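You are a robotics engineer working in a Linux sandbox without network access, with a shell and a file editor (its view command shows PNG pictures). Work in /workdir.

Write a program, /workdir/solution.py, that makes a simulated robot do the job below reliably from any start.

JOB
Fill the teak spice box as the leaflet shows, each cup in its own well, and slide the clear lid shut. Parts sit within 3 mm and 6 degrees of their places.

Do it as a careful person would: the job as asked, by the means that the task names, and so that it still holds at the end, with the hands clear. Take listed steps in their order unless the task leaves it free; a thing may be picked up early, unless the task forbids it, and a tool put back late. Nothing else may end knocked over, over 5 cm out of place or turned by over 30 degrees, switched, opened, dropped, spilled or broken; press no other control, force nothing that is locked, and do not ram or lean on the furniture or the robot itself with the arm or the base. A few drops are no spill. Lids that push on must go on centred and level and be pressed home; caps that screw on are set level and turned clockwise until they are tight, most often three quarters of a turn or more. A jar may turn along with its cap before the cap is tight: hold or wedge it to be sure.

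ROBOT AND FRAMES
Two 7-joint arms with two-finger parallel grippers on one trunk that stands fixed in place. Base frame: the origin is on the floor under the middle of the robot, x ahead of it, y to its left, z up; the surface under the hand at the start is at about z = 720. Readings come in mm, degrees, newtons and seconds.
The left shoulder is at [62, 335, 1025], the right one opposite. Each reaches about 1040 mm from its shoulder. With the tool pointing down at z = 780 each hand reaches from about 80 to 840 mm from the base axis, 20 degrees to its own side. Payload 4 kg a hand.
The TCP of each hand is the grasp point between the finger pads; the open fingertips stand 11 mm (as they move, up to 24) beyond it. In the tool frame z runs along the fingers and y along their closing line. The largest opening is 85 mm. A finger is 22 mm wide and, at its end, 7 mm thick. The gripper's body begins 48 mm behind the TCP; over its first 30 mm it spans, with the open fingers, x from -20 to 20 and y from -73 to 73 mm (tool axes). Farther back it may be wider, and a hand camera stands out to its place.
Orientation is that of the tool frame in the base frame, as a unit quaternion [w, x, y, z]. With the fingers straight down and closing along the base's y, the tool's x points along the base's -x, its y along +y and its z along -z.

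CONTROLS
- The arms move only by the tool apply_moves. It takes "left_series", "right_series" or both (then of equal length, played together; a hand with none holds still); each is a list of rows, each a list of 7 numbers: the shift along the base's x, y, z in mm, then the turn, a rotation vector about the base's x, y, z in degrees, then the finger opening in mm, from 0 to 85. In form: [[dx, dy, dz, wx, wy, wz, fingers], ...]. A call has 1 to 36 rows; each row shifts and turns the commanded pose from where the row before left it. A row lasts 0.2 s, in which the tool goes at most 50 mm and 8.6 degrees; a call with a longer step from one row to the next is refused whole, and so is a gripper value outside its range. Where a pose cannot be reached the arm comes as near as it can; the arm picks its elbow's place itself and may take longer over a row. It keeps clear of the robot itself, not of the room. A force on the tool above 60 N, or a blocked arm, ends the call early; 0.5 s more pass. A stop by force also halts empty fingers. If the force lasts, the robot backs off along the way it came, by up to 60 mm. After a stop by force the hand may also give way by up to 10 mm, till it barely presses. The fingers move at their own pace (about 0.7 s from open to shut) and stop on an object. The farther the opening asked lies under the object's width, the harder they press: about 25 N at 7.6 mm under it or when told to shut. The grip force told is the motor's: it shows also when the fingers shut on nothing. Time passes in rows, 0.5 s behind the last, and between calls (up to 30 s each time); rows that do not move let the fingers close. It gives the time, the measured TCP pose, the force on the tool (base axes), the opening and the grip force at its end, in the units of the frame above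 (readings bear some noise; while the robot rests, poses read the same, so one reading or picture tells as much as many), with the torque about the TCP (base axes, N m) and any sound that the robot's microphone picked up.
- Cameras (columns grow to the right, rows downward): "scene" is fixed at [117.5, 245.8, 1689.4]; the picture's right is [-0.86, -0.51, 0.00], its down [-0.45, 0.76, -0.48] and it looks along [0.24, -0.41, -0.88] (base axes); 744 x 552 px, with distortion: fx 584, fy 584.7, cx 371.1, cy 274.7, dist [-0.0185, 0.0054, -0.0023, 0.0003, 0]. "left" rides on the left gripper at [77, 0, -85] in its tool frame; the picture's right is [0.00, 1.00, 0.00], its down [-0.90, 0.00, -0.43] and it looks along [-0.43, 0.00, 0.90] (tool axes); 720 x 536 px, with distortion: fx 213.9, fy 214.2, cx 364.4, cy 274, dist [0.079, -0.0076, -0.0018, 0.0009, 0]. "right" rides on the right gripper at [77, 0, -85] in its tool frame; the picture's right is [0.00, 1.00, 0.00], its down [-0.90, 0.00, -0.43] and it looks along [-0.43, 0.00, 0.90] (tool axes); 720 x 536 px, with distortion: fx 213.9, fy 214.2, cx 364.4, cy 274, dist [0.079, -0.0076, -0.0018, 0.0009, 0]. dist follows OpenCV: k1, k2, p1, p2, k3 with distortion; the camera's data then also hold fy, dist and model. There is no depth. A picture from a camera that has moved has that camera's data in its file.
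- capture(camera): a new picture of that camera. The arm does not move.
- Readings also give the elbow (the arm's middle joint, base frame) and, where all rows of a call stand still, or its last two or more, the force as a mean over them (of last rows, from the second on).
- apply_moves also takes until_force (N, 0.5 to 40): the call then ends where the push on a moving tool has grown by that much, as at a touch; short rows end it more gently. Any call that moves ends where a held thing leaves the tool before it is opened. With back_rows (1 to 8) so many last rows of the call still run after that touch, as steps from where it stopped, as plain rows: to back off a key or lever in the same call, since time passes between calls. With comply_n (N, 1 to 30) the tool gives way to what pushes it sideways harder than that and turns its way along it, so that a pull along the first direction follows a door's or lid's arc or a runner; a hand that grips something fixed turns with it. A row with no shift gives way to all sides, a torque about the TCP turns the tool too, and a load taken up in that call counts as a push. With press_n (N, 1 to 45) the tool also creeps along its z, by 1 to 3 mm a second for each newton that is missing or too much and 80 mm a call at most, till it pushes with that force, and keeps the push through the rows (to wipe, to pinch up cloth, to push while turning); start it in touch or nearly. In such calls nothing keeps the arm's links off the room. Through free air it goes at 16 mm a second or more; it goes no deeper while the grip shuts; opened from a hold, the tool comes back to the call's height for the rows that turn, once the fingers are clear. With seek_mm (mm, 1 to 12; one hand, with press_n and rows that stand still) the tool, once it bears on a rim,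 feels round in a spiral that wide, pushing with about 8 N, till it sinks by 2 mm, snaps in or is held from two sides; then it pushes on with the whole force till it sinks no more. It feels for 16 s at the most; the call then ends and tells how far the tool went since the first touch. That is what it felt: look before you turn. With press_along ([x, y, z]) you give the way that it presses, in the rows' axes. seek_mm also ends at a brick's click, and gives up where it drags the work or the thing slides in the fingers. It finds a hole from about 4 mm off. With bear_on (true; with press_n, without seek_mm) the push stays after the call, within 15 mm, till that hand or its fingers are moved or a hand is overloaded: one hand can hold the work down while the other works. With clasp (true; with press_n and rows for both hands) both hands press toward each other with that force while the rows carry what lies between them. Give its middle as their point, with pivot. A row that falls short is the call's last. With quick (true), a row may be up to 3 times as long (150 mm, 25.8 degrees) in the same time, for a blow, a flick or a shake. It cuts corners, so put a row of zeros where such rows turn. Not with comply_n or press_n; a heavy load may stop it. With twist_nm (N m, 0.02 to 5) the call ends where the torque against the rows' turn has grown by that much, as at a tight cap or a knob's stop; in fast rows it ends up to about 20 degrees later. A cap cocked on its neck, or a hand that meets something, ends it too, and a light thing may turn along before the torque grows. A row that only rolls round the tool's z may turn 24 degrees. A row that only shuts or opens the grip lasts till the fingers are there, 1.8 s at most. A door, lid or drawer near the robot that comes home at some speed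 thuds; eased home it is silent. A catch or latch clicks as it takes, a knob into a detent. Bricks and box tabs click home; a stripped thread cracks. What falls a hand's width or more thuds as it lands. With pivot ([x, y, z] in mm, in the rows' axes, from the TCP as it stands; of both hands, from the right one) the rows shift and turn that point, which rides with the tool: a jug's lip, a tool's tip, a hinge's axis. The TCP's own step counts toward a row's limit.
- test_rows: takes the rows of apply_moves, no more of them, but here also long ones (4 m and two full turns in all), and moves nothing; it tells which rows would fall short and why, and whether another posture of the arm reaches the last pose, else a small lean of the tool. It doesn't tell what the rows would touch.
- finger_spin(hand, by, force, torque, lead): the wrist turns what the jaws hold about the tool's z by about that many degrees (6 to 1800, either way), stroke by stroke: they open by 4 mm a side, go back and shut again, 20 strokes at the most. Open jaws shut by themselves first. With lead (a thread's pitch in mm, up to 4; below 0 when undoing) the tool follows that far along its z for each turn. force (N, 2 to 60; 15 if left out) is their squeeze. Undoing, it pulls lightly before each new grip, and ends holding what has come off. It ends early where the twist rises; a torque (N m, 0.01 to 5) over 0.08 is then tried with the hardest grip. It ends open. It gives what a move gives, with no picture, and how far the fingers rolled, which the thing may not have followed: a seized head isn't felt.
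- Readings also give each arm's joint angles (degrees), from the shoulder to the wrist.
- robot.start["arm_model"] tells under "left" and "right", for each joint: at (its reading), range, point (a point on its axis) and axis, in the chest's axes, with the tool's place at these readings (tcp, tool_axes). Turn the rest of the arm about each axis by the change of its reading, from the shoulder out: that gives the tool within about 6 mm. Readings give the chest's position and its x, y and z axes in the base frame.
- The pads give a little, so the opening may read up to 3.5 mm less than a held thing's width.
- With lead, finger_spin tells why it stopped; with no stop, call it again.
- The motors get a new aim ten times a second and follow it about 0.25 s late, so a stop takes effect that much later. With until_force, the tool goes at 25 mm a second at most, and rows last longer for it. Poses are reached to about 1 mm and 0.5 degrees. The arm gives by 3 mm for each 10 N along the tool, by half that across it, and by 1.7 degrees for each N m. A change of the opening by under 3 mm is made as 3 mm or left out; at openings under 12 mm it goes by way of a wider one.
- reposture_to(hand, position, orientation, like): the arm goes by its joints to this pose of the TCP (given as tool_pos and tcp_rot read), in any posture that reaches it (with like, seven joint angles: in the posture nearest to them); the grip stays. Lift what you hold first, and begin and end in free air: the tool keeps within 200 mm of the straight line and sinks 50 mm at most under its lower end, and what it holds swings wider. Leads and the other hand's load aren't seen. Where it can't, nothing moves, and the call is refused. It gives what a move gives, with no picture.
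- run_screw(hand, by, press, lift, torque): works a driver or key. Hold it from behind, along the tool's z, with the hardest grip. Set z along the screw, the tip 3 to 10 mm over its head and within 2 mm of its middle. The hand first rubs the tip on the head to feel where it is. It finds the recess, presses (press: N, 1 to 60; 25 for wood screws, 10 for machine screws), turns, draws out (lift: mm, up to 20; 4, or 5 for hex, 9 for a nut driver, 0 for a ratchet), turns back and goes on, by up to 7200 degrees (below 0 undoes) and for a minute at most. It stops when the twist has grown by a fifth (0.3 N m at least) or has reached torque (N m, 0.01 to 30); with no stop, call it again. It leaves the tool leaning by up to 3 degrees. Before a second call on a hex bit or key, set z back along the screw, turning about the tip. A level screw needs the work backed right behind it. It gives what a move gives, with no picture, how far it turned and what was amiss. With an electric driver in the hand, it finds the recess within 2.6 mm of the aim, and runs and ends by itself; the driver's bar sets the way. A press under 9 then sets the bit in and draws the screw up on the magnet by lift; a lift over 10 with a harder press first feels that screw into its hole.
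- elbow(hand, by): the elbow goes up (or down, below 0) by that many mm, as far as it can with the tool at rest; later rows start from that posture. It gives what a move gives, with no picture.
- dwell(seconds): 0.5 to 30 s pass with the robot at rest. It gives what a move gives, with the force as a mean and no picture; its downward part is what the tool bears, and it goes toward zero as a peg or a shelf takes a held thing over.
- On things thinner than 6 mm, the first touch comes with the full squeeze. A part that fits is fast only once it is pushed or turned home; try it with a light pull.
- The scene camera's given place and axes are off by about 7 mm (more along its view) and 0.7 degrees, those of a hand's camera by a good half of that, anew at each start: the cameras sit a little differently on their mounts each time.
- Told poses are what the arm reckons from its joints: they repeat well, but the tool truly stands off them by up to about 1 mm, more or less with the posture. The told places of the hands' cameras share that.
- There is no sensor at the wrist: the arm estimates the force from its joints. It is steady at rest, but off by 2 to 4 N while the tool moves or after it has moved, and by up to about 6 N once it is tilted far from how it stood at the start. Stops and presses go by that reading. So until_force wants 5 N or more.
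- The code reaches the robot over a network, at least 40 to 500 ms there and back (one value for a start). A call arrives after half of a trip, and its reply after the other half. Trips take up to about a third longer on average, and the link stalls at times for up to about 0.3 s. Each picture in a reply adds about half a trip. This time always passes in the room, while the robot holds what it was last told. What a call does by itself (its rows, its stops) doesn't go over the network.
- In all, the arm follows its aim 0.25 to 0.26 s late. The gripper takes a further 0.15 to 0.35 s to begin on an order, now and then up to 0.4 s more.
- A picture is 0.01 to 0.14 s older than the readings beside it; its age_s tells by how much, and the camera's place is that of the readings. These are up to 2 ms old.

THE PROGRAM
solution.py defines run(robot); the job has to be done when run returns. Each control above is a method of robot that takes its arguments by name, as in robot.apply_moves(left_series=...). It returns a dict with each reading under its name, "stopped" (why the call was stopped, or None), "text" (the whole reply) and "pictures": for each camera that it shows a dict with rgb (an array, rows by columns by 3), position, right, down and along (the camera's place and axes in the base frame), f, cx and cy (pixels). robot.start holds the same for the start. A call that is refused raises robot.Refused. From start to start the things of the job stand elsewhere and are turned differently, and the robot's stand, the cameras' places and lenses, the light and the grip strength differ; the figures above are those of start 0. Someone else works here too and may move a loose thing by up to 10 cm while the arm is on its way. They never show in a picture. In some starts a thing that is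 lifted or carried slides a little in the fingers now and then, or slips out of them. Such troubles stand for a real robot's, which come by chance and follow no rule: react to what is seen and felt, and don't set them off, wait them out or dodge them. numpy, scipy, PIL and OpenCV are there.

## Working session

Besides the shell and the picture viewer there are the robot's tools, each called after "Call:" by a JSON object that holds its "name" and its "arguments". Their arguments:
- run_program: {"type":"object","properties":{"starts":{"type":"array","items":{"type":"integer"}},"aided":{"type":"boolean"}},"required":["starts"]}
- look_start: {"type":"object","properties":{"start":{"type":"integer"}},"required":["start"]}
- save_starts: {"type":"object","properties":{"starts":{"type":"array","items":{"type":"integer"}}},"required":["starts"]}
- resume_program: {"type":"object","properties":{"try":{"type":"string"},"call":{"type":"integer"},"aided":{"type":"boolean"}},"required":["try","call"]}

Start 0 reads:
time_s: 0.0
left_tool_pos: [454.3, 69.1, 1035.0]
left_tcp_rot: [0.0, 0.0, 1.0, 0.0]
left_ft_force: [0.0, 0.0, 0.0]
left_moment: [0.0, 0.0, 0.0]
left_opening: 85.3
left_grasp_force: 0.1
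left_joint angles: [20.4, 24.7, -20.2, 78.6, 8.5, 78.2, 139.3]
left_elbow: [225.1, 275.1, 1408.1]
right_tool_pos: [470.1, -274.0, 1038.8]
right_tcp_rot: [0.001, 0.001, 1.0, 0.0]
right_ft_force: [0.0, 0.0, 0.0]
right_moment: [0.0, 0.0, 0.0]
right_opening: 85.3
right_grasp_force: 0.1
right_joint angles: [-39.1, 36.8, -81.7, 88.6, 36.5, 86.0, 136.5]
right_elbow: [245.0, -493.9, 1365.9]
chest position: [-0.1, 0.1, 1024.7]
chest axes: [[1.0, 0.0004, 0.0], [-0.0004, 1.0, 0.0], [0.0, 0.0, 1.0]]
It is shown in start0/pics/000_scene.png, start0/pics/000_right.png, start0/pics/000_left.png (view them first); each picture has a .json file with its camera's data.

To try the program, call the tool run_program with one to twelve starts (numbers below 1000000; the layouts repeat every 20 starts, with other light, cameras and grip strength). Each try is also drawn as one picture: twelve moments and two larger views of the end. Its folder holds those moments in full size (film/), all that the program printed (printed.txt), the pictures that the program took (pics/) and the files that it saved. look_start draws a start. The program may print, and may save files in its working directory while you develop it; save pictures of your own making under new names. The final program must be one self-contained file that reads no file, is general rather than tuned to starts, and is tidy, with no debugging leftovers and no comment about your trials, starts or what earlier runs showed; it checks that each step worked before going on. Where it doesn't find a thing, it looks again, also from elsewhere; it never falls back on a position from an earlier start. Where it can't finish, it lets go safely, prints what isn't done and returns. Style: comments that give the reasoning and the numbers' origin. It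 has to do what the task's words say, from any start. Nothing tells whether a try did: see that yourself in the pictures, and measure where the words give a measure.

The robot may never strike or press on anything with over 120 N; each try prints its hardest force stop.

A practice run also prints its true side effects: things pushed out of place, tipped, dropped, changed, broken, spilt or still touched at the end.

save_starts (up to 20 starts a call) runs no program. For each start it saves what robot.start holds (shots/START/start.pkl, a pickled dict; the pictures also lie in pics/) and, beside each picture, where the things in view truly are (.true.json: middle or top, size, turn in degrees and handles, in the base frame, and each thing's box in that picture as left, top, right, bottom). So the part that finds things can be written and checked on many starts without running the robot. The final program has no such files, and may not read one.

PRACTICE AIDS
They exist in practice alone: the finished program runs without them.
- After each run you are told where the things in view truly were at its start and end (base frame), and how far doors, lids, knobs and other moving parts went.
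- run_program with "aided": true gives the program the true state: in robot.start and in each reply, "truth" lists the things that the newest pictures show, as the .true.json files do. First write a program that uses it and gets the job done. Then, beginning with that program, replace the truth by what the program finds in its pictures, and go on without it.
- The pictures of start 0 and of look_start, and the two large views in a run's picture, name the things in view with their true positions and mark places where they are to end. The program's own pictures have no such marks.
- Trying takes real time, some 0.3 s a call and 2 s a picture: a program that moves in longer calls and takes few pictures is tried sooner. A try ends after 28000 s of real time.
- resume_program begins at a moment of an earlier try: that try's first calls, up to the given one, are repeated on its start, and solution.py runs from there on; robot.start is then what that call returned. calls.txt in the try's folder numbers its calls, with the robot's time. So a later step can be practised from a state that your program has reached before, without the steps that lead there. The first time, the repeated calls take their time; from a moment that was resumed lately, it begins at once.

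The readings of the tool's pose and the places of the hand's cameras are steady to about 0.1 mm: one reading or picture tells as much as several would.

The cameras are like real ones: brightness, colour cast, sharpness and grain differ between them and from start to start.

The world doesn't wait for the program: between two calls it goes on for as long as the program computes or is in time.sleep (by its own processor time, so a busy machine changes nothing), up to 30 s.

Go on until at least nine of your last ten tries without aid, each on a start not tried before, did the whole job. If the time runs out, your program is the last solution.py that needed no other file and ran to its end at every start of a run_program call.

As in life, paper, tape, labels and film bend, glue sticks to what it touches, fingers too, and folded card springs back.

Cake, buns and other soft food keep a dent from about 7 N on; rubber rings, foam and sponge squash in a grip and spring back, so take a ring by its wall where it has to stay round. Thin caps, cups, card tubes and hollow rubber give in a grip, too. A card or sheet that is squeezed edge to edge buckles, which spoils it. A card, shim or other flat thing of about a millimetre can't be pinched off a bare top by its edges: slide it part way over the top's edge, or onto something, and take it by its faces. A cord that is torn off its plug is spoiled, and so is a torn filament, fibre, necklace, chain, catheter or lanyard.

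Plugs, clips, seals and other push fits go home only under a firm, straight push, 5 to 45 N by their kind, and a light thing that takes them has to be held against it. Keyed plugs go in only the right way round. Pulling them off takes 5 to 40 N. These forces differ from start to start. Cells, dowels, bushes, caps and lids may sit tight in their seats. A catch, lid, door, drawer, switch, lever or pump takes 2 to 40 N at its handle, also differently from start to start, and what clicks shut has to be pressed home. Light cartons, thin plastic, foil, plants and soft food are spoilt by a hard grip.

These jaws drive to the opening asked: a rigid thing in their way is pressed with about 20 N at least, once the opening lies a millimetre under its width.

```bash
cd /workdir; ls -laR . | head -50; cat start0/pics/*.json; nproc; free -g
```

```text
.:
total 16
drwxr-xr-x  4 agent agent 4096 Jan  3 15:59 .
drwxr-xr-x 22 root  root  4096 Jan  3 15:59 ..
drwxr-xr-x  2 agent agent 4096 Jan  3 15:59 pics
drwxr-xr-x  3 agent agent 4096 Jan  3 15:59 start0

./pics:
total 8
drwxr-xr-x 2 agent agent 4096 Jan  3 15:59 .
drwxr-xr-x 4 agent agent 4096 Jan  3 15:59 ..

./start0:
total 12
drwxr-xr-x 3 agent agent 4096 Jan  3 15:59 .
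drwxr-xr-x 4 agent agent 4096 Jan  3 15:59 ..
drwxr-xr-x 2 agent agent 4096 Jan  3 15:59 pics

./start0/pics:
total 1536
drwxr-xr-x 2 agent agent   4096 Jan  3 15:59 .
drwxr-xr-x 3 agent agent   4096 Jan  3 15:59 ..
-rw-r--r-- 1 agent agent    268 Jan  1  1970 000_left.json
-rw-r--r-- 1 agent agent 516496 Jan  1  1970 000_left.png
-rw-r--r-- 1 agent agent    271 Jan  1  1970 000_right.json
-rw-r--r-- 1 agent agent 488087 Jan  1  1970 000_right.png
-rw-r--r-- 1 agent agent    275 Jan  1  1970 000_scene.json
-rw-r--r-- 1 agent agent 538020 Jan  1  1970 000_scene.png
{"position": [376.9, 68.6, 1119.7], "right": [-0.0, 1.0, -0.0005], "down": [0.9032, 0.0003, 0.4292], "along": [0.4292, -0.0004, -0.9032], "f": 213.9, "cx": 364.4, "cy": 274.0, "fy": 214.2, "dist": [0.079, -0.0076, -0.0018, 0.0009, 0], "model": "radial", "age_s": 0.09}{"position": [393.5, -273.8, 1123.2], "right": [0.0019, 1.0, 0.0006], "down": [0.9021, -0.002, 0.4315], "along": [0.4315, -0.0003, -0.9021], "f": 213.9, "cx": 364.4, "cy": 274.0, "fy": 214.2, "dist": [0.079, -0.0076, -0.0018, 0.0009, 0], "model": "radial", "age_s": 0.08}{"position": [117.5, 245.8, 1689.4], "right": [-0.8604, -0.5097, 0.0], "down": [-0.4477, 0.7558, -0.4778], "along": [0.2435, -0.411, -0.8785], "f": 584.0, "cx": 371.1, "cy": 274.7, "fy": 584.7, "dist": [-0.0185, 0.0054, -0.0023, 0.0003, 0], "model": "radial", "age_s": 0.104}2
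               total        used        free      shared  buff/cache   available
Mem:               3           0           3           0           0           3
Swap:              0           0           0
```

View /workdir/start0/pics/000_scene.png

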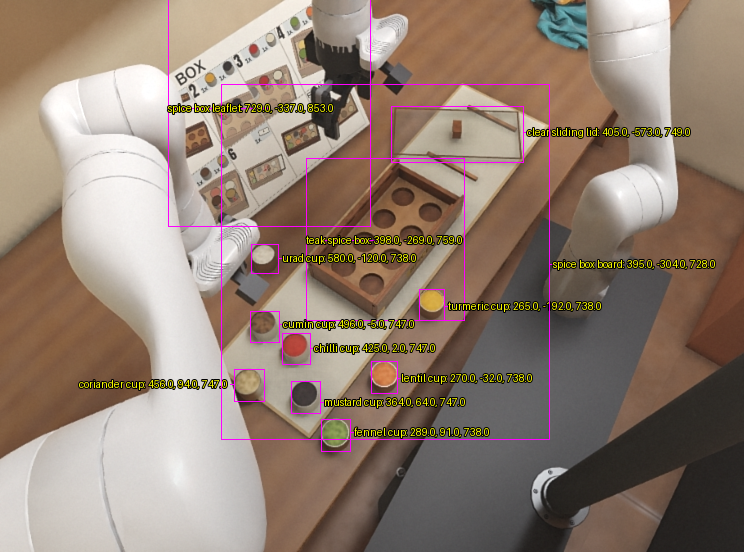

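View /workdir/start0/pics/000_right.png

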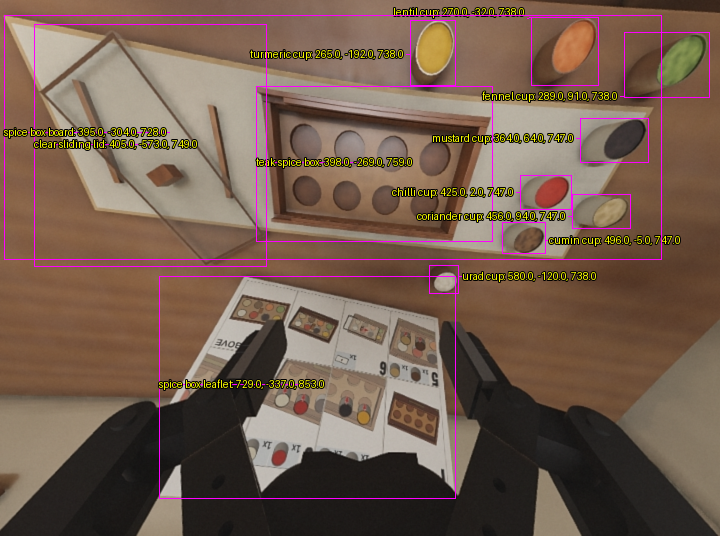

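View /workdir/start0/pics/000_left.png

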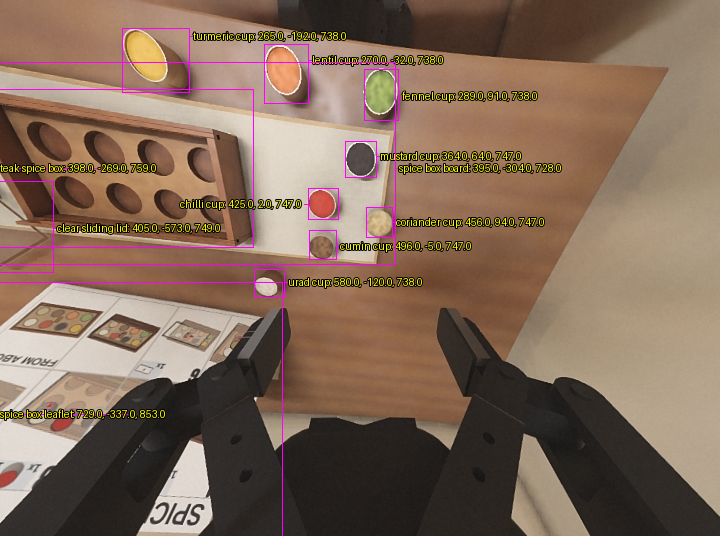

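Call:
{"name": "save_starts", "arguments": {"starts": [0,1,2,3,4,5,6,7,8,9,10,11,12,13,14,15,16,17,18,19]}}

```text
shots/0: start.pkl, pics/000_scene.true.json, pics/000_right.true.json, pics/000_left.true.json
shots/1: start.pkl, pics/000_scene.true.json, pics/000_right.true.json, pics/000_left.true.json
shots/2: start.pkl, pics/000_scene.true.json, pics/000_right.true.json, pics/000_left.true.json
shots/3: start.pkl, pics/000_scene.true.json, pics/000_right.true.json, pics/000_left.true.json
shots/4: start.pkl, pics/000_scene.true.json, pics/000_right.true.json, pics/000_left.true.json
shots/5: start.pkl, pics/000_scene.true.json, pics/000_right.true.json, pics/000_left.true.json
shots/6: start.pkl, pics/000_scene.true.json, pics/000_right.true.json, pics/000_left.true.json
shots/7: start.pkl, pics/000_scene.true.json, pics/000_right.true.json, pics/000_left.true.json
shots/8: start.pkl, pics/000_scene.true.json, pics/000_right.true.json, pics/000_left.true.json
shots/9: start.pkl, pics/000_scene.true.json, pics/000_right.true.json, pics/000_left.true.json
shots/10: start.pkl, pics/000_scene.true.json, pics/000_right.true.json, pics/000_left.true.json
shots/11: start.pkl, pics/000_scene.true.json, pics/000_right.true.json, pics/000_left.true.json
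shots/12: start.pkl, pics/000_scene.true.json, pics/000_right.true.json, pics/000_left.true.json
shots/13: start.pkl, pics/000_scene.true.json, pics/000_right.true.json, pics/000_left.true.json
shots/14: start.pkl, pics/000_scene.true.json, pics/000_right.true.json, pics/000_left.true.json
shots/15: start.pkl, pics/000_scene.true.json, pics/000_right.true.json, pics/000_left.true.json
shots/16: start.pkl, pics/000_scene.true.json, pics/000_right.true.json, pics/000_left.true.json
shots/17: start.pkl, pics/000_scene.true.json, pics/000_right.true.json, pics/000_left.true.json
shots/18: start.pkl, pics/000_scene.true.json, pics/000_right.true.json, pics/000_left.true.json
shots/19: start.pkl, pics/000_scene.true.json, pics/000_right.true.json, pics/000_left.true.json
```

```bash
cd /workdir; ls -la shots/0 shots/0/pics; cat shots/0/pics/000_scene.true.json; python3 -c "
import pickle
d=pickle.load(open('shots/0/start.pkl','rb'))
for k,v in d.items():
    if k=='pictures':
        for c,p in v.items(): print(c,{a:(b if a!='rgb' else b.shape) for a,b in p.items()})
    else: print(k,':',v)
"; python3 -c "import sys,cv2,scipy,numpy;print(sys.version,cv2.__version__,scipy.__version__,numpy.__version__)"; pip list 2>/dev/null
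```

```text
shots/0:
total 3484
drwxr-xr-x  3 agent agent    4096 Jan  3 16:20 .
drwxr-xr-x 22 agent agent    4096 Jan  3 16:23 ..
drwxr-xr-x  2 agent agent    4096 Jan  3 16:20 pics
-rw-r--r--  1 agent agent 3552538 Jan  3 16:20 start.pkl

shots/0/pics:
total 1552
drwxr-xr-x 2 agent agent   4096 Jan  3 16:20 .
drwxr-xr-x 3 agent agent   4096 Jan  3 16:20 ..
-rw-r--r-- 1 agent agent    268 Jan  1  1970 000_left.json
-rw-r--r-- 1 agent agent 519644 Jan  1  1970 000_left.png
-rw-r--r-- 1 agent agent   2084 Jan  1  1970 000_left.true.json
-rw-r--r-- 1 agent agent    271 Jan  1  1970 000_right.json
-rw-r--r-- 1 agent agent 490288 Jan  1  1970 000_right.png
-rw-r--r-- 1 agent agent   2079 Jan  1  1970 000_right.true.json
-rw-r--r-- 1 agent agent    275 Jan  1  1970 000_scene.json
-rw-r--r-- 1 agent agent 542594 Jan  1  1970 000_scene.png
-rw-r--r-- 1 agent agent   2089 Jan  1  1970 000_scene.true.json
{"time_s": 0.0, "things": [{"name": "teak spice box", "centre": [398.0, -269.0, 759.0], "size": [282.0, 154.0, 60.0], "yaw": -96.0, "tilt": 0, "foot_top_z": [729.0, 789.0], "box": [306, 158, 464, 320]}, {"name": "turmeric cup", "centre": [265.0, -192.0, 738.0], "size": [44.0, 44.0, 36.0], "yaw": -154.0, "tilt": 0, "foot_top_z": [720.0, 756.0], "box": [419, 289, 444, 320]}, {"name": "mustard cup", "centre": [364.0, 64.0, 747.0], "size": [44.0, 44.0, 36.0], "yaw": 5.0, "tilt": 0, "foot_top_z": [729.0, 765.0], "box": [291, 381, 320, 413]}, {"name": "chilli cup", "centre": [425.0, 2.0, 747.0], "size": [44.0, 44.0, 36.0], "yaw": -96.0, "tilt": 0, "foot_top_z": [729.0, 765.0], "box": [282, 333, 310, 364]}, {"name": "urad cup", "centre": [580.0, -120.0, 738.0], "size": [44.0, 44.0, 36.0], "yaw": 60.0, "tilt": 0, "foot_top_z": [720.0, 756.0], "box": [251, 244, 278, 273]}, {"name": "fennel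 cup", "centre": [289.0, 91.0, 738.0], "size": [44.0, 44.0, 36.0], "yaw": -129.0, "tilt": 0, "foot_top_z": [720.0, 756.0], "box": [321, 419, 350, 451]}, {"name": "lentil cup", "centre": [270.0, -32.0, 738.0], "size": [44.0, 44.0, 36.0], "yaw": -105.0, "tilt": 0, "foot_top_z": [720.0, 756.0], "box": [371, 361, 397, 393]}, {"name": "cumin cup", "centre": [496.0, -5.0, 747.0], "size": [44.0, 44.0, 36.0], "yaw": -96.0, "tilt": 0, "foot_top_z": [729.0, 765.0], "box": [250, 311, 279, 342]}, {"name": "coriander cup", "centre": [456.0, 94.0, 747.0], "size": [44.0, 44.0, 36.0], "yaw": -149.0, "tilt": 0, "foot_top_z": [729.0, 765.0], "box": [234, 369, 264, 401]}, {"name": "clear sliding lid", "centre": [405.0, -573.0, 749.0], "size": [271.0, 142.0, 24.0], "yaw": 27.0, "tilt": 0, "foot_top_z": [737.0, 761.0], "box": [391, 106, 523, 162]}, {"name": "spice box board", "centre": [395.0, -304.0, 728.0], "size": [820.0, 220.0, 17.0], "yaw": -96.0, "tilt": 0, "foot_top_z": [720.0, 737.0], "box": [221, 84, 549, 439]}, {"name": "spice box leaflet", "centre": [729.0, -337.0, 853.0], "size": [420.0, 193.0, 265.0], "yaw": -104.0, "tilt": 0, "foot_top_z": [720.0, 985.0], "box": [168, -7, 370, 226]}]}stopped : None
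text : time_s: 0.0
left_tool_pos: [454.3, 69.1, 1035.0]
left_tcp_rot: [0.0, 0.0, 1.0, 0.0]
left_ft_force: [0.0, 0.0, 0.0]
left_moment: [0.0, 0.0, 0.0]
left_opening: 85.3
left_grasp_force: 0.1
left_joint angles: [20.4, 24.7, -20.2, 78.6, 8.5, 78.2, 139.3]
left_elbow: [225.1, 275.1, 1408.1]
right_tool_pos: [470.1, -274.0, 1038.8]
right_tcp_rot: [0.001, 0.001, 1.0, 0.0]
right_ft_force: [0.0, 0.0, 0.0]
right_moment: [0.0, 0.0, 0.0]
right_opening: 85.3
right_grasp_force: 0.1
right_joint angles: [-39.1, 36.8, -81.7, 88.6, 36.5, 86.0, 136.5]
right_elbow: [245.0, -493.9, 1365.9]
chest position: [-0.1, 0.1, 1024.7]
chest axes: [[1.0, 0.0004, 0.0], [-0.0004, 1.0, 0.0], [0.0, 0.0, 1.0]]
time_s : 0.0
left_tool_pos : [454.3, 69.1, 1035.0]
left_tcp_rot : [0.0, 0.0, 1.0, 0.0]
left_ft_force : [0.0, 0.0, 0.0]
left_moment : [0.0, 0.0, 0.0]
left_opening : 85.3
left_grasp_force : 0.1
left_joint angles : [20.4, 24.7, -20.2, 78.6, 8.5, 78.2, 139.3]
left_elbow : [225.1, 275.1, 1408.1]
right_tool_pos : [470.1, -274.0, 1038.8]
right_tcp_rot : [0.001, 0.001, 1.0, 0.0]
right_ft_force : [0.0, 0.0, 0.0]
right_moment : [0.0, 0.0, 0.0]
right_opening : 85.3
right_grasp_force : 0.1
right_joint angles : [-39.1, 36.8, -81.7, 88.6, 36.5, 86.0, 136.5]
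right_elbow : [245.0, -493.9, 1365.9]
chest position : [-0.1, 0.1, 1024.7]
chest axes : [[1.0, 0.0004, 0.0], [-0.0004, 1.0, 0.0], [0.0, 0.0, 1.0]]
scene {'position': array([ 117.5,  245.8, 1689.4]), 'right': array([-0.8604, -0.5097,  0.    ]), 'down': array([-0.4477,  0.7558, -0.4778]), 'along': array([ 0.2435, -0.411 , -0.8785]), 'f': 584.0, 'cx': 371.1, 'cy': 274.7, 'fy': 584.7, 'dist': array([-0.0185,  0.0054, -0.0023,  0.0003,  0.    ]), 'model': 'radial', 'age_s': 0.104, 'rgb': (552, 744, 3)}
right {'position': array([ 393.5, -273.8, 1123.2]), 'right': array([1.9e-03, 1.0e+00, 6.0e-04]), 'down': array([ 0.9021, -0.002 ,  0.4315]), 'along': array([ 4.315e-01, -3.000e-04, -9.021e-01]), 'f': 213.9, 'cx': 364.4, 'cy': 274.0, 'fy': 214.2, 'dist': array([ 0.079 , -0.0076, -0.0018,  0.0009,  0.    ]), 'model': 'radial', 'age_s': 0.08, 'rgb': (536, 720, 3)}
left {'position': array([ 376.9,   68.6, 1119.7]), 'right': array([-0.e+00,  1.e+00, -5.e-04]), 'down': array([9.032e-01, 3.000e-04, 4.292e-01]), 'along': array([ 4.292e-01, -4.000e-04, -9.032e-01]), 'f': 213.9, 'cx': 364.4, 'cy': 274.0, 'fy': 214.2, 'dist': array([ 0.079 , -0.0076, -0.0018,  0.0009,  0.    ]), 'model': 'radial', 'age_s': 0.09, 'rgb': (536, 720, 3)}
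arm_model : {'left': {'at': [20.43, 24.73, -20.21, 78.56, 8.47, 78.19, 139.31], 'range': [[-175.0, 175.0], [-126.0, 126.0], [-175.0, 175.0], [2.0, 145.0], [-175.0, 175.0], [-117.0, 117.0], [-175.0, 175.0]], 'point': [[60.0, 330.0, -128.4], [61.9, 335.0, 0.0], [146.6, 310.3, 191.1], [225.1, 274.7, 383.1], [375.9, 136.8, 341.4], [454.4, 69.1, 319.7], [454.3, 68.9, 152.3]], 'axis': [[0.0, 0.0, -1.0], [0.349, 0.9371, 0.0], [0.392, -0.146, 0.9083], [0.6216, 0.7699, -0.1445], [0.7425, -0.6379, -0.2046], [0.6516, 0.7586, -0.0003], [-0.0002, -0.0003, -1.0]], 'slides': [False, False, False, False, False, False, False], 'tcp': [454.2, 68.9, 10.2], 'tool_axes': [[-1.0, -0.0004, 0.0002], [-0.0004, 1.0, -0.0003], [-0.0002, -0.0003, -1.0]]}, 'right': {'at': [-39.06, 36.79, -81.66, 88.59, 36.5, 86.01, 136.51], 'range': [[-175.0, 175.0], [-126.0, 126.0], [-175.0, 175.0], [2.0, 145.0], [-175.0, 175.0], [-117.0, 117.0], [-175.0, 175.0]], 'point': [[60.0, -330.0, -128.4], [56.6, -334.2, 0.0], [150.4, -418.5, 168.5], [244.9, -494.0, 340.8], [392.7, -347.2, 330.5], [469.3, -274.4, 323.4], [469.6, -274.2, 156.0]], 'axis': [[0.0, 0.0, 1.0], [0.6301, 0.7765, 0.0], [-0.465, 0.3773, -0.8009], [-0.5239, 0.612, 0.5925], [-0.7249, -0.6856, 0.0672], [-0.6872, 0.7265, -0.0012], [-0.0026, -0.0008, 1.0]], 'slides': [False, False, False, False, False, False, False], 'tcp': [470.0, -274.1, 13.9], 'tool_axes': [[-1.0, 0.0014, -0.0026], [0.0014, 1.0, 0.0008], [0.0026, 0.0008, -1.0]]}}
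3.13.15 (main, Aug  5 2026, 12:25:43) [GCC 15.3.0] 4.12.0 1.16.1 2.3.5
```

```bash
cd /workdir; mkdir -p tmp; python3 -c "
import json,glob,cv2,numpy as np,pickle
for s in range(20):
    T={}
    for c in ['scene','left','right']:
        for t in json.load(open(f'shots/{s}/pics/000_{c}.true.json'))['things']: T[t['name']]=t
    d=pickle.load(open(f'shots/{s}/start.pkl','rb'))
    print('---',s,d['left_tool_pos'],d['right_tool_pos'],d['left_tcp_rot'],d['right_tcp_rot'],d['chest position'],d['pictures']['scene']['position'])
    for n,t in T.items(): print('   ',n,t['centre'],t['size'],t['yaw'],t['tilt'],t['foot_top_z'])
for k in range(0,20,4):
    ims=[cv2.imread(f'shots/{s}/pics/000_scene.png') for s in range(k,k+4)]
    ims=[cv2.resize(i,(744,552)) for i in ims]
    cv2.imwrite(f'tmp/sc{k}.png',np.vstack([np.hstack(ims[:2]),np.hstack(ims[2:])]))
" > tmp/all.txt; grep -v cup tmp/all.txt; grep cup tmp/all.txt | awk '{print $1,$6,$7,$8}' | sort | uniq -c
```

```text
--- 0 [454.3, 69.1, 1035.0] [470.1, -274.0, 1038.8] [0.0, 0.0, 1.0, 0.0] [0.001, 0.001, 1.0, 0.0] [-0.1, 0.1, 1024.7] [ 117.5  245.8 1689.4]
    teak spice box [398.0, -269.0, 759.0] [282.0, 154.0, 60.0] -96.0 0 [729.0, 789.0]
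    clear sliding lid [405.0, -573.0, 749.0] [271.0, 142.0, 24.0] 27.0 0 [737.0, 761.0]
    spice box board [395.0, -304.0, 728.0] [820.0, 220.0, 17.0] -96.0 0 [720.0, 737.0]
    spice box leaflet [729.0, -337.0, 853.0] [420.0, 193.0, 265.0] -104.0 0 [720.0, 985.0]
--- 1 [495.6, 222.6, 1025.0] [478.7, -257.0, 1064.4] [0.0, 0.001, 1.0, 0.0] [0.0, 0.0, 1.0, 0.0] [0.1, 0.1, 1024.7] [ 108.9  232.6 2098.9]
    teak spice box [401.0, -222.0, 759.0] [282.0, 154.0, 60.0] -178.0 0 [729.0, 789.0]
    clear sliding lid [476.0, -492.0, 746.0] [271.0, 142.0, 24.0] 162.0 4 [728.0, 765.0]
    spice box board [427.0, -245.0, 728.0] [820.0, 220.0, 17.0] -94.0 0 [720.0, 737.0]
    spice box leaflet [769.0, -187.0, 853.0] [420.0, 193.0, 265.0] -95.0 0 [720.0, 985.0]
--- 2 [516.9, 166.6, 1017.8] [463.2, -285.1, 1019.6] [0.0, 0.0, 1.0, 0.0] [0.001, 0.001, 1.0, 0.0] [-0.1, 0.1, 1024.8] [ 186.8  -23.9 1860.2]
    teak spice box [474.0, -170.0, 759.0] [282.0, 154.0, 60.0] -85.0 0 [729.0, 789.0]
    clear sliding lid [584.0, -499.0, 747.0] [271.0, 142.0, 24.0] -110.0 7 [720.0, 774.0]
    spice box board [477.0, -205.0, 728.0] [820.0, 220.0, 17.0] -85.0 0 [720.0, 737.0]
    spice box leaflet [809.0, -161.0, 853.0] [420.0, 193.0, 265.0] -86.0 0 [720.0, 985.0]
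--- 3 [489.4, 236.1, 1059.7] [489.3, -236.6, 1030.6] [0.001, 0.0, 1.0, 0.0] [0.0, 0.0, 1.0, 0.0] [-0.1, -0.0, 1024.7] [ 143.4 -224.  1871.8]
    teak spice box [451.0, -159.0, 759.0] [282.0, 154.0, 60.0] -85.0 0 [729.0, 789.0]
    clear sliding lid [543.0, -459.0, 748.0] [271.0, 142.0, 24.0] -42.0 7 [719.0, 778.0]
    spice box board [454.0, -194.0, 728.0] [820.0, 220.0, 17.0] -85.0 0 [720.0, 737.0]
    spice box leaflet [790.0, -31.0, 853.0] [420.0, 193.0, 265.0] -87.0 0 [720.0, 985.0]
--- 4 [535.5, 90.5, 992.8] [563.2, -444.4, 996.7] [0.0, 0.0, 1.0, 0.0] [0.0, 0.001, 1.0, 0.0] [0.1, 0.0, 1024.8] [  69.7 -268.  2142.4]
    teak spice box [409.0, -286.0, 759.0] [282.0, 154.0, 60.0] 173.0 0 [729.0, 789.0]
    clear sliding lid [331.0, -602.0, 747.0] [271.0, 142.0, 24.0] -74.0 8 [720.0, 775.0]
    spice box board [424.0, -298.0, 728.0] [820.0, 220.0, 17.0] -93.0 0 [720.0, 737.0]
    spice box leaflet [781.0, -195.0, 853.0] [420.0, 193.0, 265.0] -80.0 0 [720.0, 985.0]
--- 5 [511.2, 185.5, 1035.1] [493.0, -228.8, 1068.3] [0.001, 0.001, 1.0, 0.0] [0.001, 0.002, 1.0, 0.0] [-0.1, -0.1, 1024.8] [  87.3  -84.3 1779.7]
    teak spice box [449.0, -90.0, 759.0] [282.0, 154.0, 60.0] -89.0 0 [729.0, 789.0]
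    clear sliding lid [380.0, -417.0, 747.0] [271.0, 142.0, 24.0] 70.0 8 [720.0, 775.0]
    spice box board [449.0, -125.0, 728.0] [820.0, 220.0, 17.0] -89.0 0 [720.0, 737.0]
    spice box leaflet [781.0, -264.0, 853.0] [420.0, 193.0, 265.0] -96.0 0 [720.0, 985.0]
--- 6 [453.1, 78.9, 1070.7] [523.5, -442.3, 1006.9] [0.001, -0.002, 1.0, 0.0] [0.002, -0.002, 1.0, -0.001] [0.1, -0.0, 1024.8] [  27.9  114.5 2102.2]
    teak spice box [391.0, -200.0, 759.0] [282.0, 154.0, 60.0] -93.0 0 [729.0, 789.0]
    clear sliding lid [326.0, -488.0, 746.0] [271.0, 142.0, 24.0] -9.0 4 [729.0, 762.0]
    spice box leaflet [746.0, -221.0, 853.0] [420.0, 193.0, 265.0] -91.0 0 [720.0, 985.0]
    spice box board [389.0, -235.0, 728.0] [820.0, 220.0, 17.0] -93.0 0 [720.0, 737.0]
--- 7 [475.4, 262.7, 1013.2] [529.1, -123.8, 1014.0] [0.0, 0.0, 1.0, 0.0] [0.001, 0.0, 1.0, 0.001] [-0.0, 0.0, 1024.9] [  -3.9 -859.5 1163.3]
    teak spice box [436.0, -114.0, 759.0] [282.0, 154.0, 60.0] -85.0 0 [729.0, 789.0]
    clear sliding lid [415.0, -407.0, 746.0] [271.0, 142.0, 24.0] -149.0 3 [728.0, 765.0]
    spice box leaflet [744.0, -121.0, 853.0] [420.0, 193.0, 265.0] -95.0 0 [720.0, 985.0]
    spice box board [439.0, -149.0, 728.0] [820.0, 220.0, 17.0] -85.0 0 [720.0, 737.0]
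--- 8 [450.4, 94.3, 1062.7] [464.0, -284.2, 1011.6] [0.0, -0.001, 1.0, 0.0] [0.001, 0.0, 1.0, 0.0] [-0.1, -0.1, 1024.8] [ 232.1 -129.6 1828.6]
    teak spice box [402.0, -204.0, 759.0] [282.0, 154.0, 60.0] -93.0 0 [729.0, 789.0]
    clear sliding lid [421.0, -531.0, 749.0] [271.0, 142.0, 24.0] -93.0 0 [737.0, 761.0]
    spice box board [414.0, -255.0, 728.0] [820.0, 220.0, 17.0] -93.0 0 [720.0, 737.0]
    spice box leaflet [737.0, -331.0, 853.0] [420.0, 193.0, 265.0] -102.0 0 [720.0, 985.0]
--- 9 [458.1, 293.2, 1070.7] [518.8, -158.5, 1001.7] [0.0, 0.0, 1.0, 0.001] [-0.001, 0.0, 1.0, 0.0] [0.1, 0.1, 1024.8] [ 131.4 -881.4 1462.7]
    teak spice box [458.0, -133.0, 759.0] [282.0, 154.0, 60.0] -85.0 0 [729.0, 789.0]
    clear sliding lid [558.0, -440.0, 748.0] [271.0, 142.0, 24.0] 128.0 7 [720.0, 776.0]
    spice box board [461.0, -168.0, 728.0] [820.0, 220.0, 17.0] -85.0 0 [720.0, 737.0]
    spice box leaflet [782.0, -159.0, 853.0] [420.0, 193.0, 265.0] -84.0 0 [720.0, 985.0]
--- 10 [515.7, 171.6, 1039.1] [495.2, -224.3, 1061.6] [0.002, 0.0, 1.0, -0.001] [0.001, 0.001, 1.0, 0.0] [0.1, -0.0, 1024.8] [ 185.6 -339.  1865.8]
    teak spice box [453.0, -181.0, 759.0] [282.0, 154.0, 60.0] -91.0 0 [729.0, 789.0]
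    clear sliding lid [497.0, -483.0, 749.0] [271.0, 142.0, 24.0] -43.0 0 [737.0, 761.0]
    spice box board [452.0, -216.0, 728.0] [820.0, 220.0, 17.0] -91.0 0 [720.0, 737.0]
    spice box leaflet [776.0, -200.0, 853.0] [420.0, 193.0, 265.0] -88.0 0 [720.0, 985.0]
--- 11 [456.9, 295.0, 1069.8] [505.4, -198.9, 1031.3] [0.0, -0.001, 1.0, 0.0] [0.0, -0.002, 1.0, 0.001] [0.1, -0.0, 1024.8] [  96.  -420.6 2101.5]
    teak spice box [470.0, -142.0, 759.0] [282.0, 154.0, 60.0] 22.0 0 [729.0, 789.0]
    clear sliding lid [465.0, -438.0, 749.0] [271.0, 142.0, 24.0] 34.0 0 [737.0, 761.0]
    spice box board [462.0, -170.0, 728.0] [820.0, 220.0, 17.0] -84.0 0 [720.0, 737.0]
    spice box leaflet [813.0, -117.0, 853.0] [420.0, 193.0, 265.0] -66.0 0 [720.0, 985.0]
--- 12 [510.5, 188.1, 1046.9] [424.1, -178.0, 1088.0] [0.0, -0.002, 1.0, 0.0] [0.0, 0.0, 1.0, 0.0] [-0.1, -0.0, 1024.9] [  61.8 -179.9 2166.5]
    teak spice box [456.0, -228.0, 759.0] [282.0, 154.0, 60.0] 17.0 0 [729.0, 789.0]
    clear sliding lid [538.0, -542.0, 746.0] [271.0, 142.0, 24.0] -106.0 8 [720.0, 772.0]
    spice box board [455.0, -225.0, 728.0] [820.0, 220.0, 17.0] -91.0 0 [720.0, 737.0]
--- 13 [508.7, 191.8, 1010.9] [486.8, -241.7, 1053.9] [0.001, 0.0, 1.0, -0.001] [0.0, 0.001, 1.0, 0.0] [-0.1, -0.1, 1024.7] [ 114.6  331.1 1581.3]
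    teak spice box [436.0, -179.0, 759.0] [282.0, 154.0, 60.0] -169.0 0 [729.0, 789.0]
    clear sliding lid [414.0, -501.0, 749.0] [271.0, 142.0, 24.0] 33.0 0 [737.0, 761.0]
    spice box board [457.0, -241.0, 728.0] [820.0, 220.0, 17.0] -90.0 0 [720.0, 737.0]
    spice box leaflet [799.0, -311.0, 853.0] [420.0, 193.0, 265.0] -101.0 0 [720.0, 985.0]
--- 14 [475.0, 263.9, 1053.6] [495.4, -223.7, 1007.6] [0.0, -0.001, 1.0, 0.0] [0.0, -0.001, 1.0, -0.001] [-0.2, -0.1, 1024.9] [  27.4  171.7 2153.8]
    teak spice box [420.0, -148.0, 759.0] [282.0, 154.0, 60.0] -87.0 0 [729.0, 789.0]
    clear sliding lid [504.0, -451.0, 748.0] [271.0, 142.0, 24.0] -41.0 7 [719.0, 777.0]
    spice box board [422.0, -183.0, 728.0] [820.0, 220.0, 17.0] -87.0 0 [720.0, 737.0]
    spice box leaflet [786.0, -135.0, 853.0] [420.0, 193.0, 265.0] -88.0 0 [720.0, 985.0]
--- 15 [461.3, 287.6, 1043.0] [436.2, -146.9, 1064.2] [0.0, -0.001, 1.0, 0.0] [0.0, 0.001, 1.0, 0.0] [0.1, 0.1, 1024.6] [ 242.5  105.2 1776.5]
    teak spice box [432.0, -143.0, 759.0] [282.0, 154.0, 60.0] 139.0 0 [729.0, 789.0]
    clear sliding lid [498.0, -447.0, 745.0] [271.0, 142.0, 24.0] 0.0 3 [729.0, 762.0]
    spice box board [456.0, -177.0, 728.0] [820.0, 220.0, 17.0] -85.0 0 [720.0, 737.0]
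    spice box leaflet [786.0, -127.0, 853.0] [420.0, 193.0, 265.0] -92.0 0 [720.0, 985.0]
--- 16 [475.1, 264.1, 1021.6] [519.7, -160.9, 1035.6] [0.0, 0.0, 1.0, 0.0] [0.0, 0.001, 1.0, 0.001] [0.0, 0.0, 1025.0] [ 219.7   30.9 1797.9]
    teak spice box [459.0, -136.0, 759.0] [282.0, 154.0, 60.0] -84.0 0 [729.0, 789.0]
    clear sliding lid [451.0, -447.0, 745.0] [271.0, 142.0, 24.0] 176.0 3 [729.0, 762.0]
    spice box board [463.0, -171.0, 728.0] [820.0, 220.0, 17.0] -84.0 0 [720.0, 737.0]
    spice box leaflet [812.0, -212.0, 853.0] [420.0, 193.0, 265.0] -94.0 0 [720.0, 985.0]
--- 17 [484.7, 247.1, 1069.8] [496.2, -222.0, 1045.3] [0.001, -0.001, 1.0, 0.0] [0.0, 0.0, 1.0, 0.0] [0.1, -0.1, 1025.0] [ 171.   409.6 1530.5]
    teak spice box [473.0, -134.0, 759.0] [282.0, 154.0, 60.0] -172.0 0 [729.0, 789.0]
    clear sliding lid [446.0, -448.0, 747.0] [271.0, 142.0, 24.0] -144.0 3 [729.0, 766.0]
    spice box board [461.0, -210.0, 728.0] [820.0, 220.0, 17.0] -88.0 0 [720.0, 737.0]
    spice box leaflet [802.0, -219.0, 853.0] [420.0, 193.0, 265.0] -98.0 0 [720.0, 985.0]
--- 18 [511.8, 307.9, 1047.1] [536.3, -88.3, 989.4] [0.001, -0.001, 1.0, 0.001] [0.0, 0.001, 1.0, 0.0] [-0.0, -0.1, 1024.7] [ 189.7 -162.5 2154. ]
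    teak spice box [470.0, -95.0, 759.0] [282.0, 154.0, 60.0] 178.0 0 [729.0, 789.0]
    clear sliding lid [600.0, -360.0, 747.0] [271.0, 142.0, 24.0] -15.0 3 [728.0, 766.0]
    spice box board [503.0, -131.0, 728.0] [820.0, 220.0, 17.0] -83.0 0 [720.0, 737.0]
    spice box leaflet [845.0, 31.0, 853.0] [420.0, 193.0, 265.0] -78.0 0 [720.0, 985.0]
--- 19 [505.0, 200.7, 998.9] [497.1, -218.8, 1023.2] [0.0, -0.001, 1.0, 0.0] [-0.001, 0.0, 1.0, 0.0] [-0.0, -0.0, 1024.7] [ 158.3 -138.3 1799.6]
    teak spice box [421.0, -153.0, 759.0] [282.0, 154.0, 60.0] -97.0 0 [729.0, 789.0]
    clear sliding lid [386.0, -458.0, 749.0] [271.0, 142.0, 24.0] -97.0 0 [737.0, 761.0]
    spice box board [417.0, -188.0, 728.0] [820.0, 220.0, 17.0] -97.0 0 [720.0, 737.0]
    spice box leaflet [737.0, -198.0, 853.0] [420.0, 193.0, 265.0] -103.0 0 [720.0, 985.0]
     20 chilli [44.0, 44.0, 36.0]
     20 coriander [44.0, 44.0, 36.0]
     20 cumin [44.0, 44.0, 36.0]
     20 fennel [44.0, 44.0, 36.0]
     20 lentil [44.0, 44.0, 36.0]
     20 mustard [44.0, 44.0, 36.0]
     20 turmeric [44.0, 44.0, 36.0]
     20 urad [44.0, 44.0, 36.0]
```

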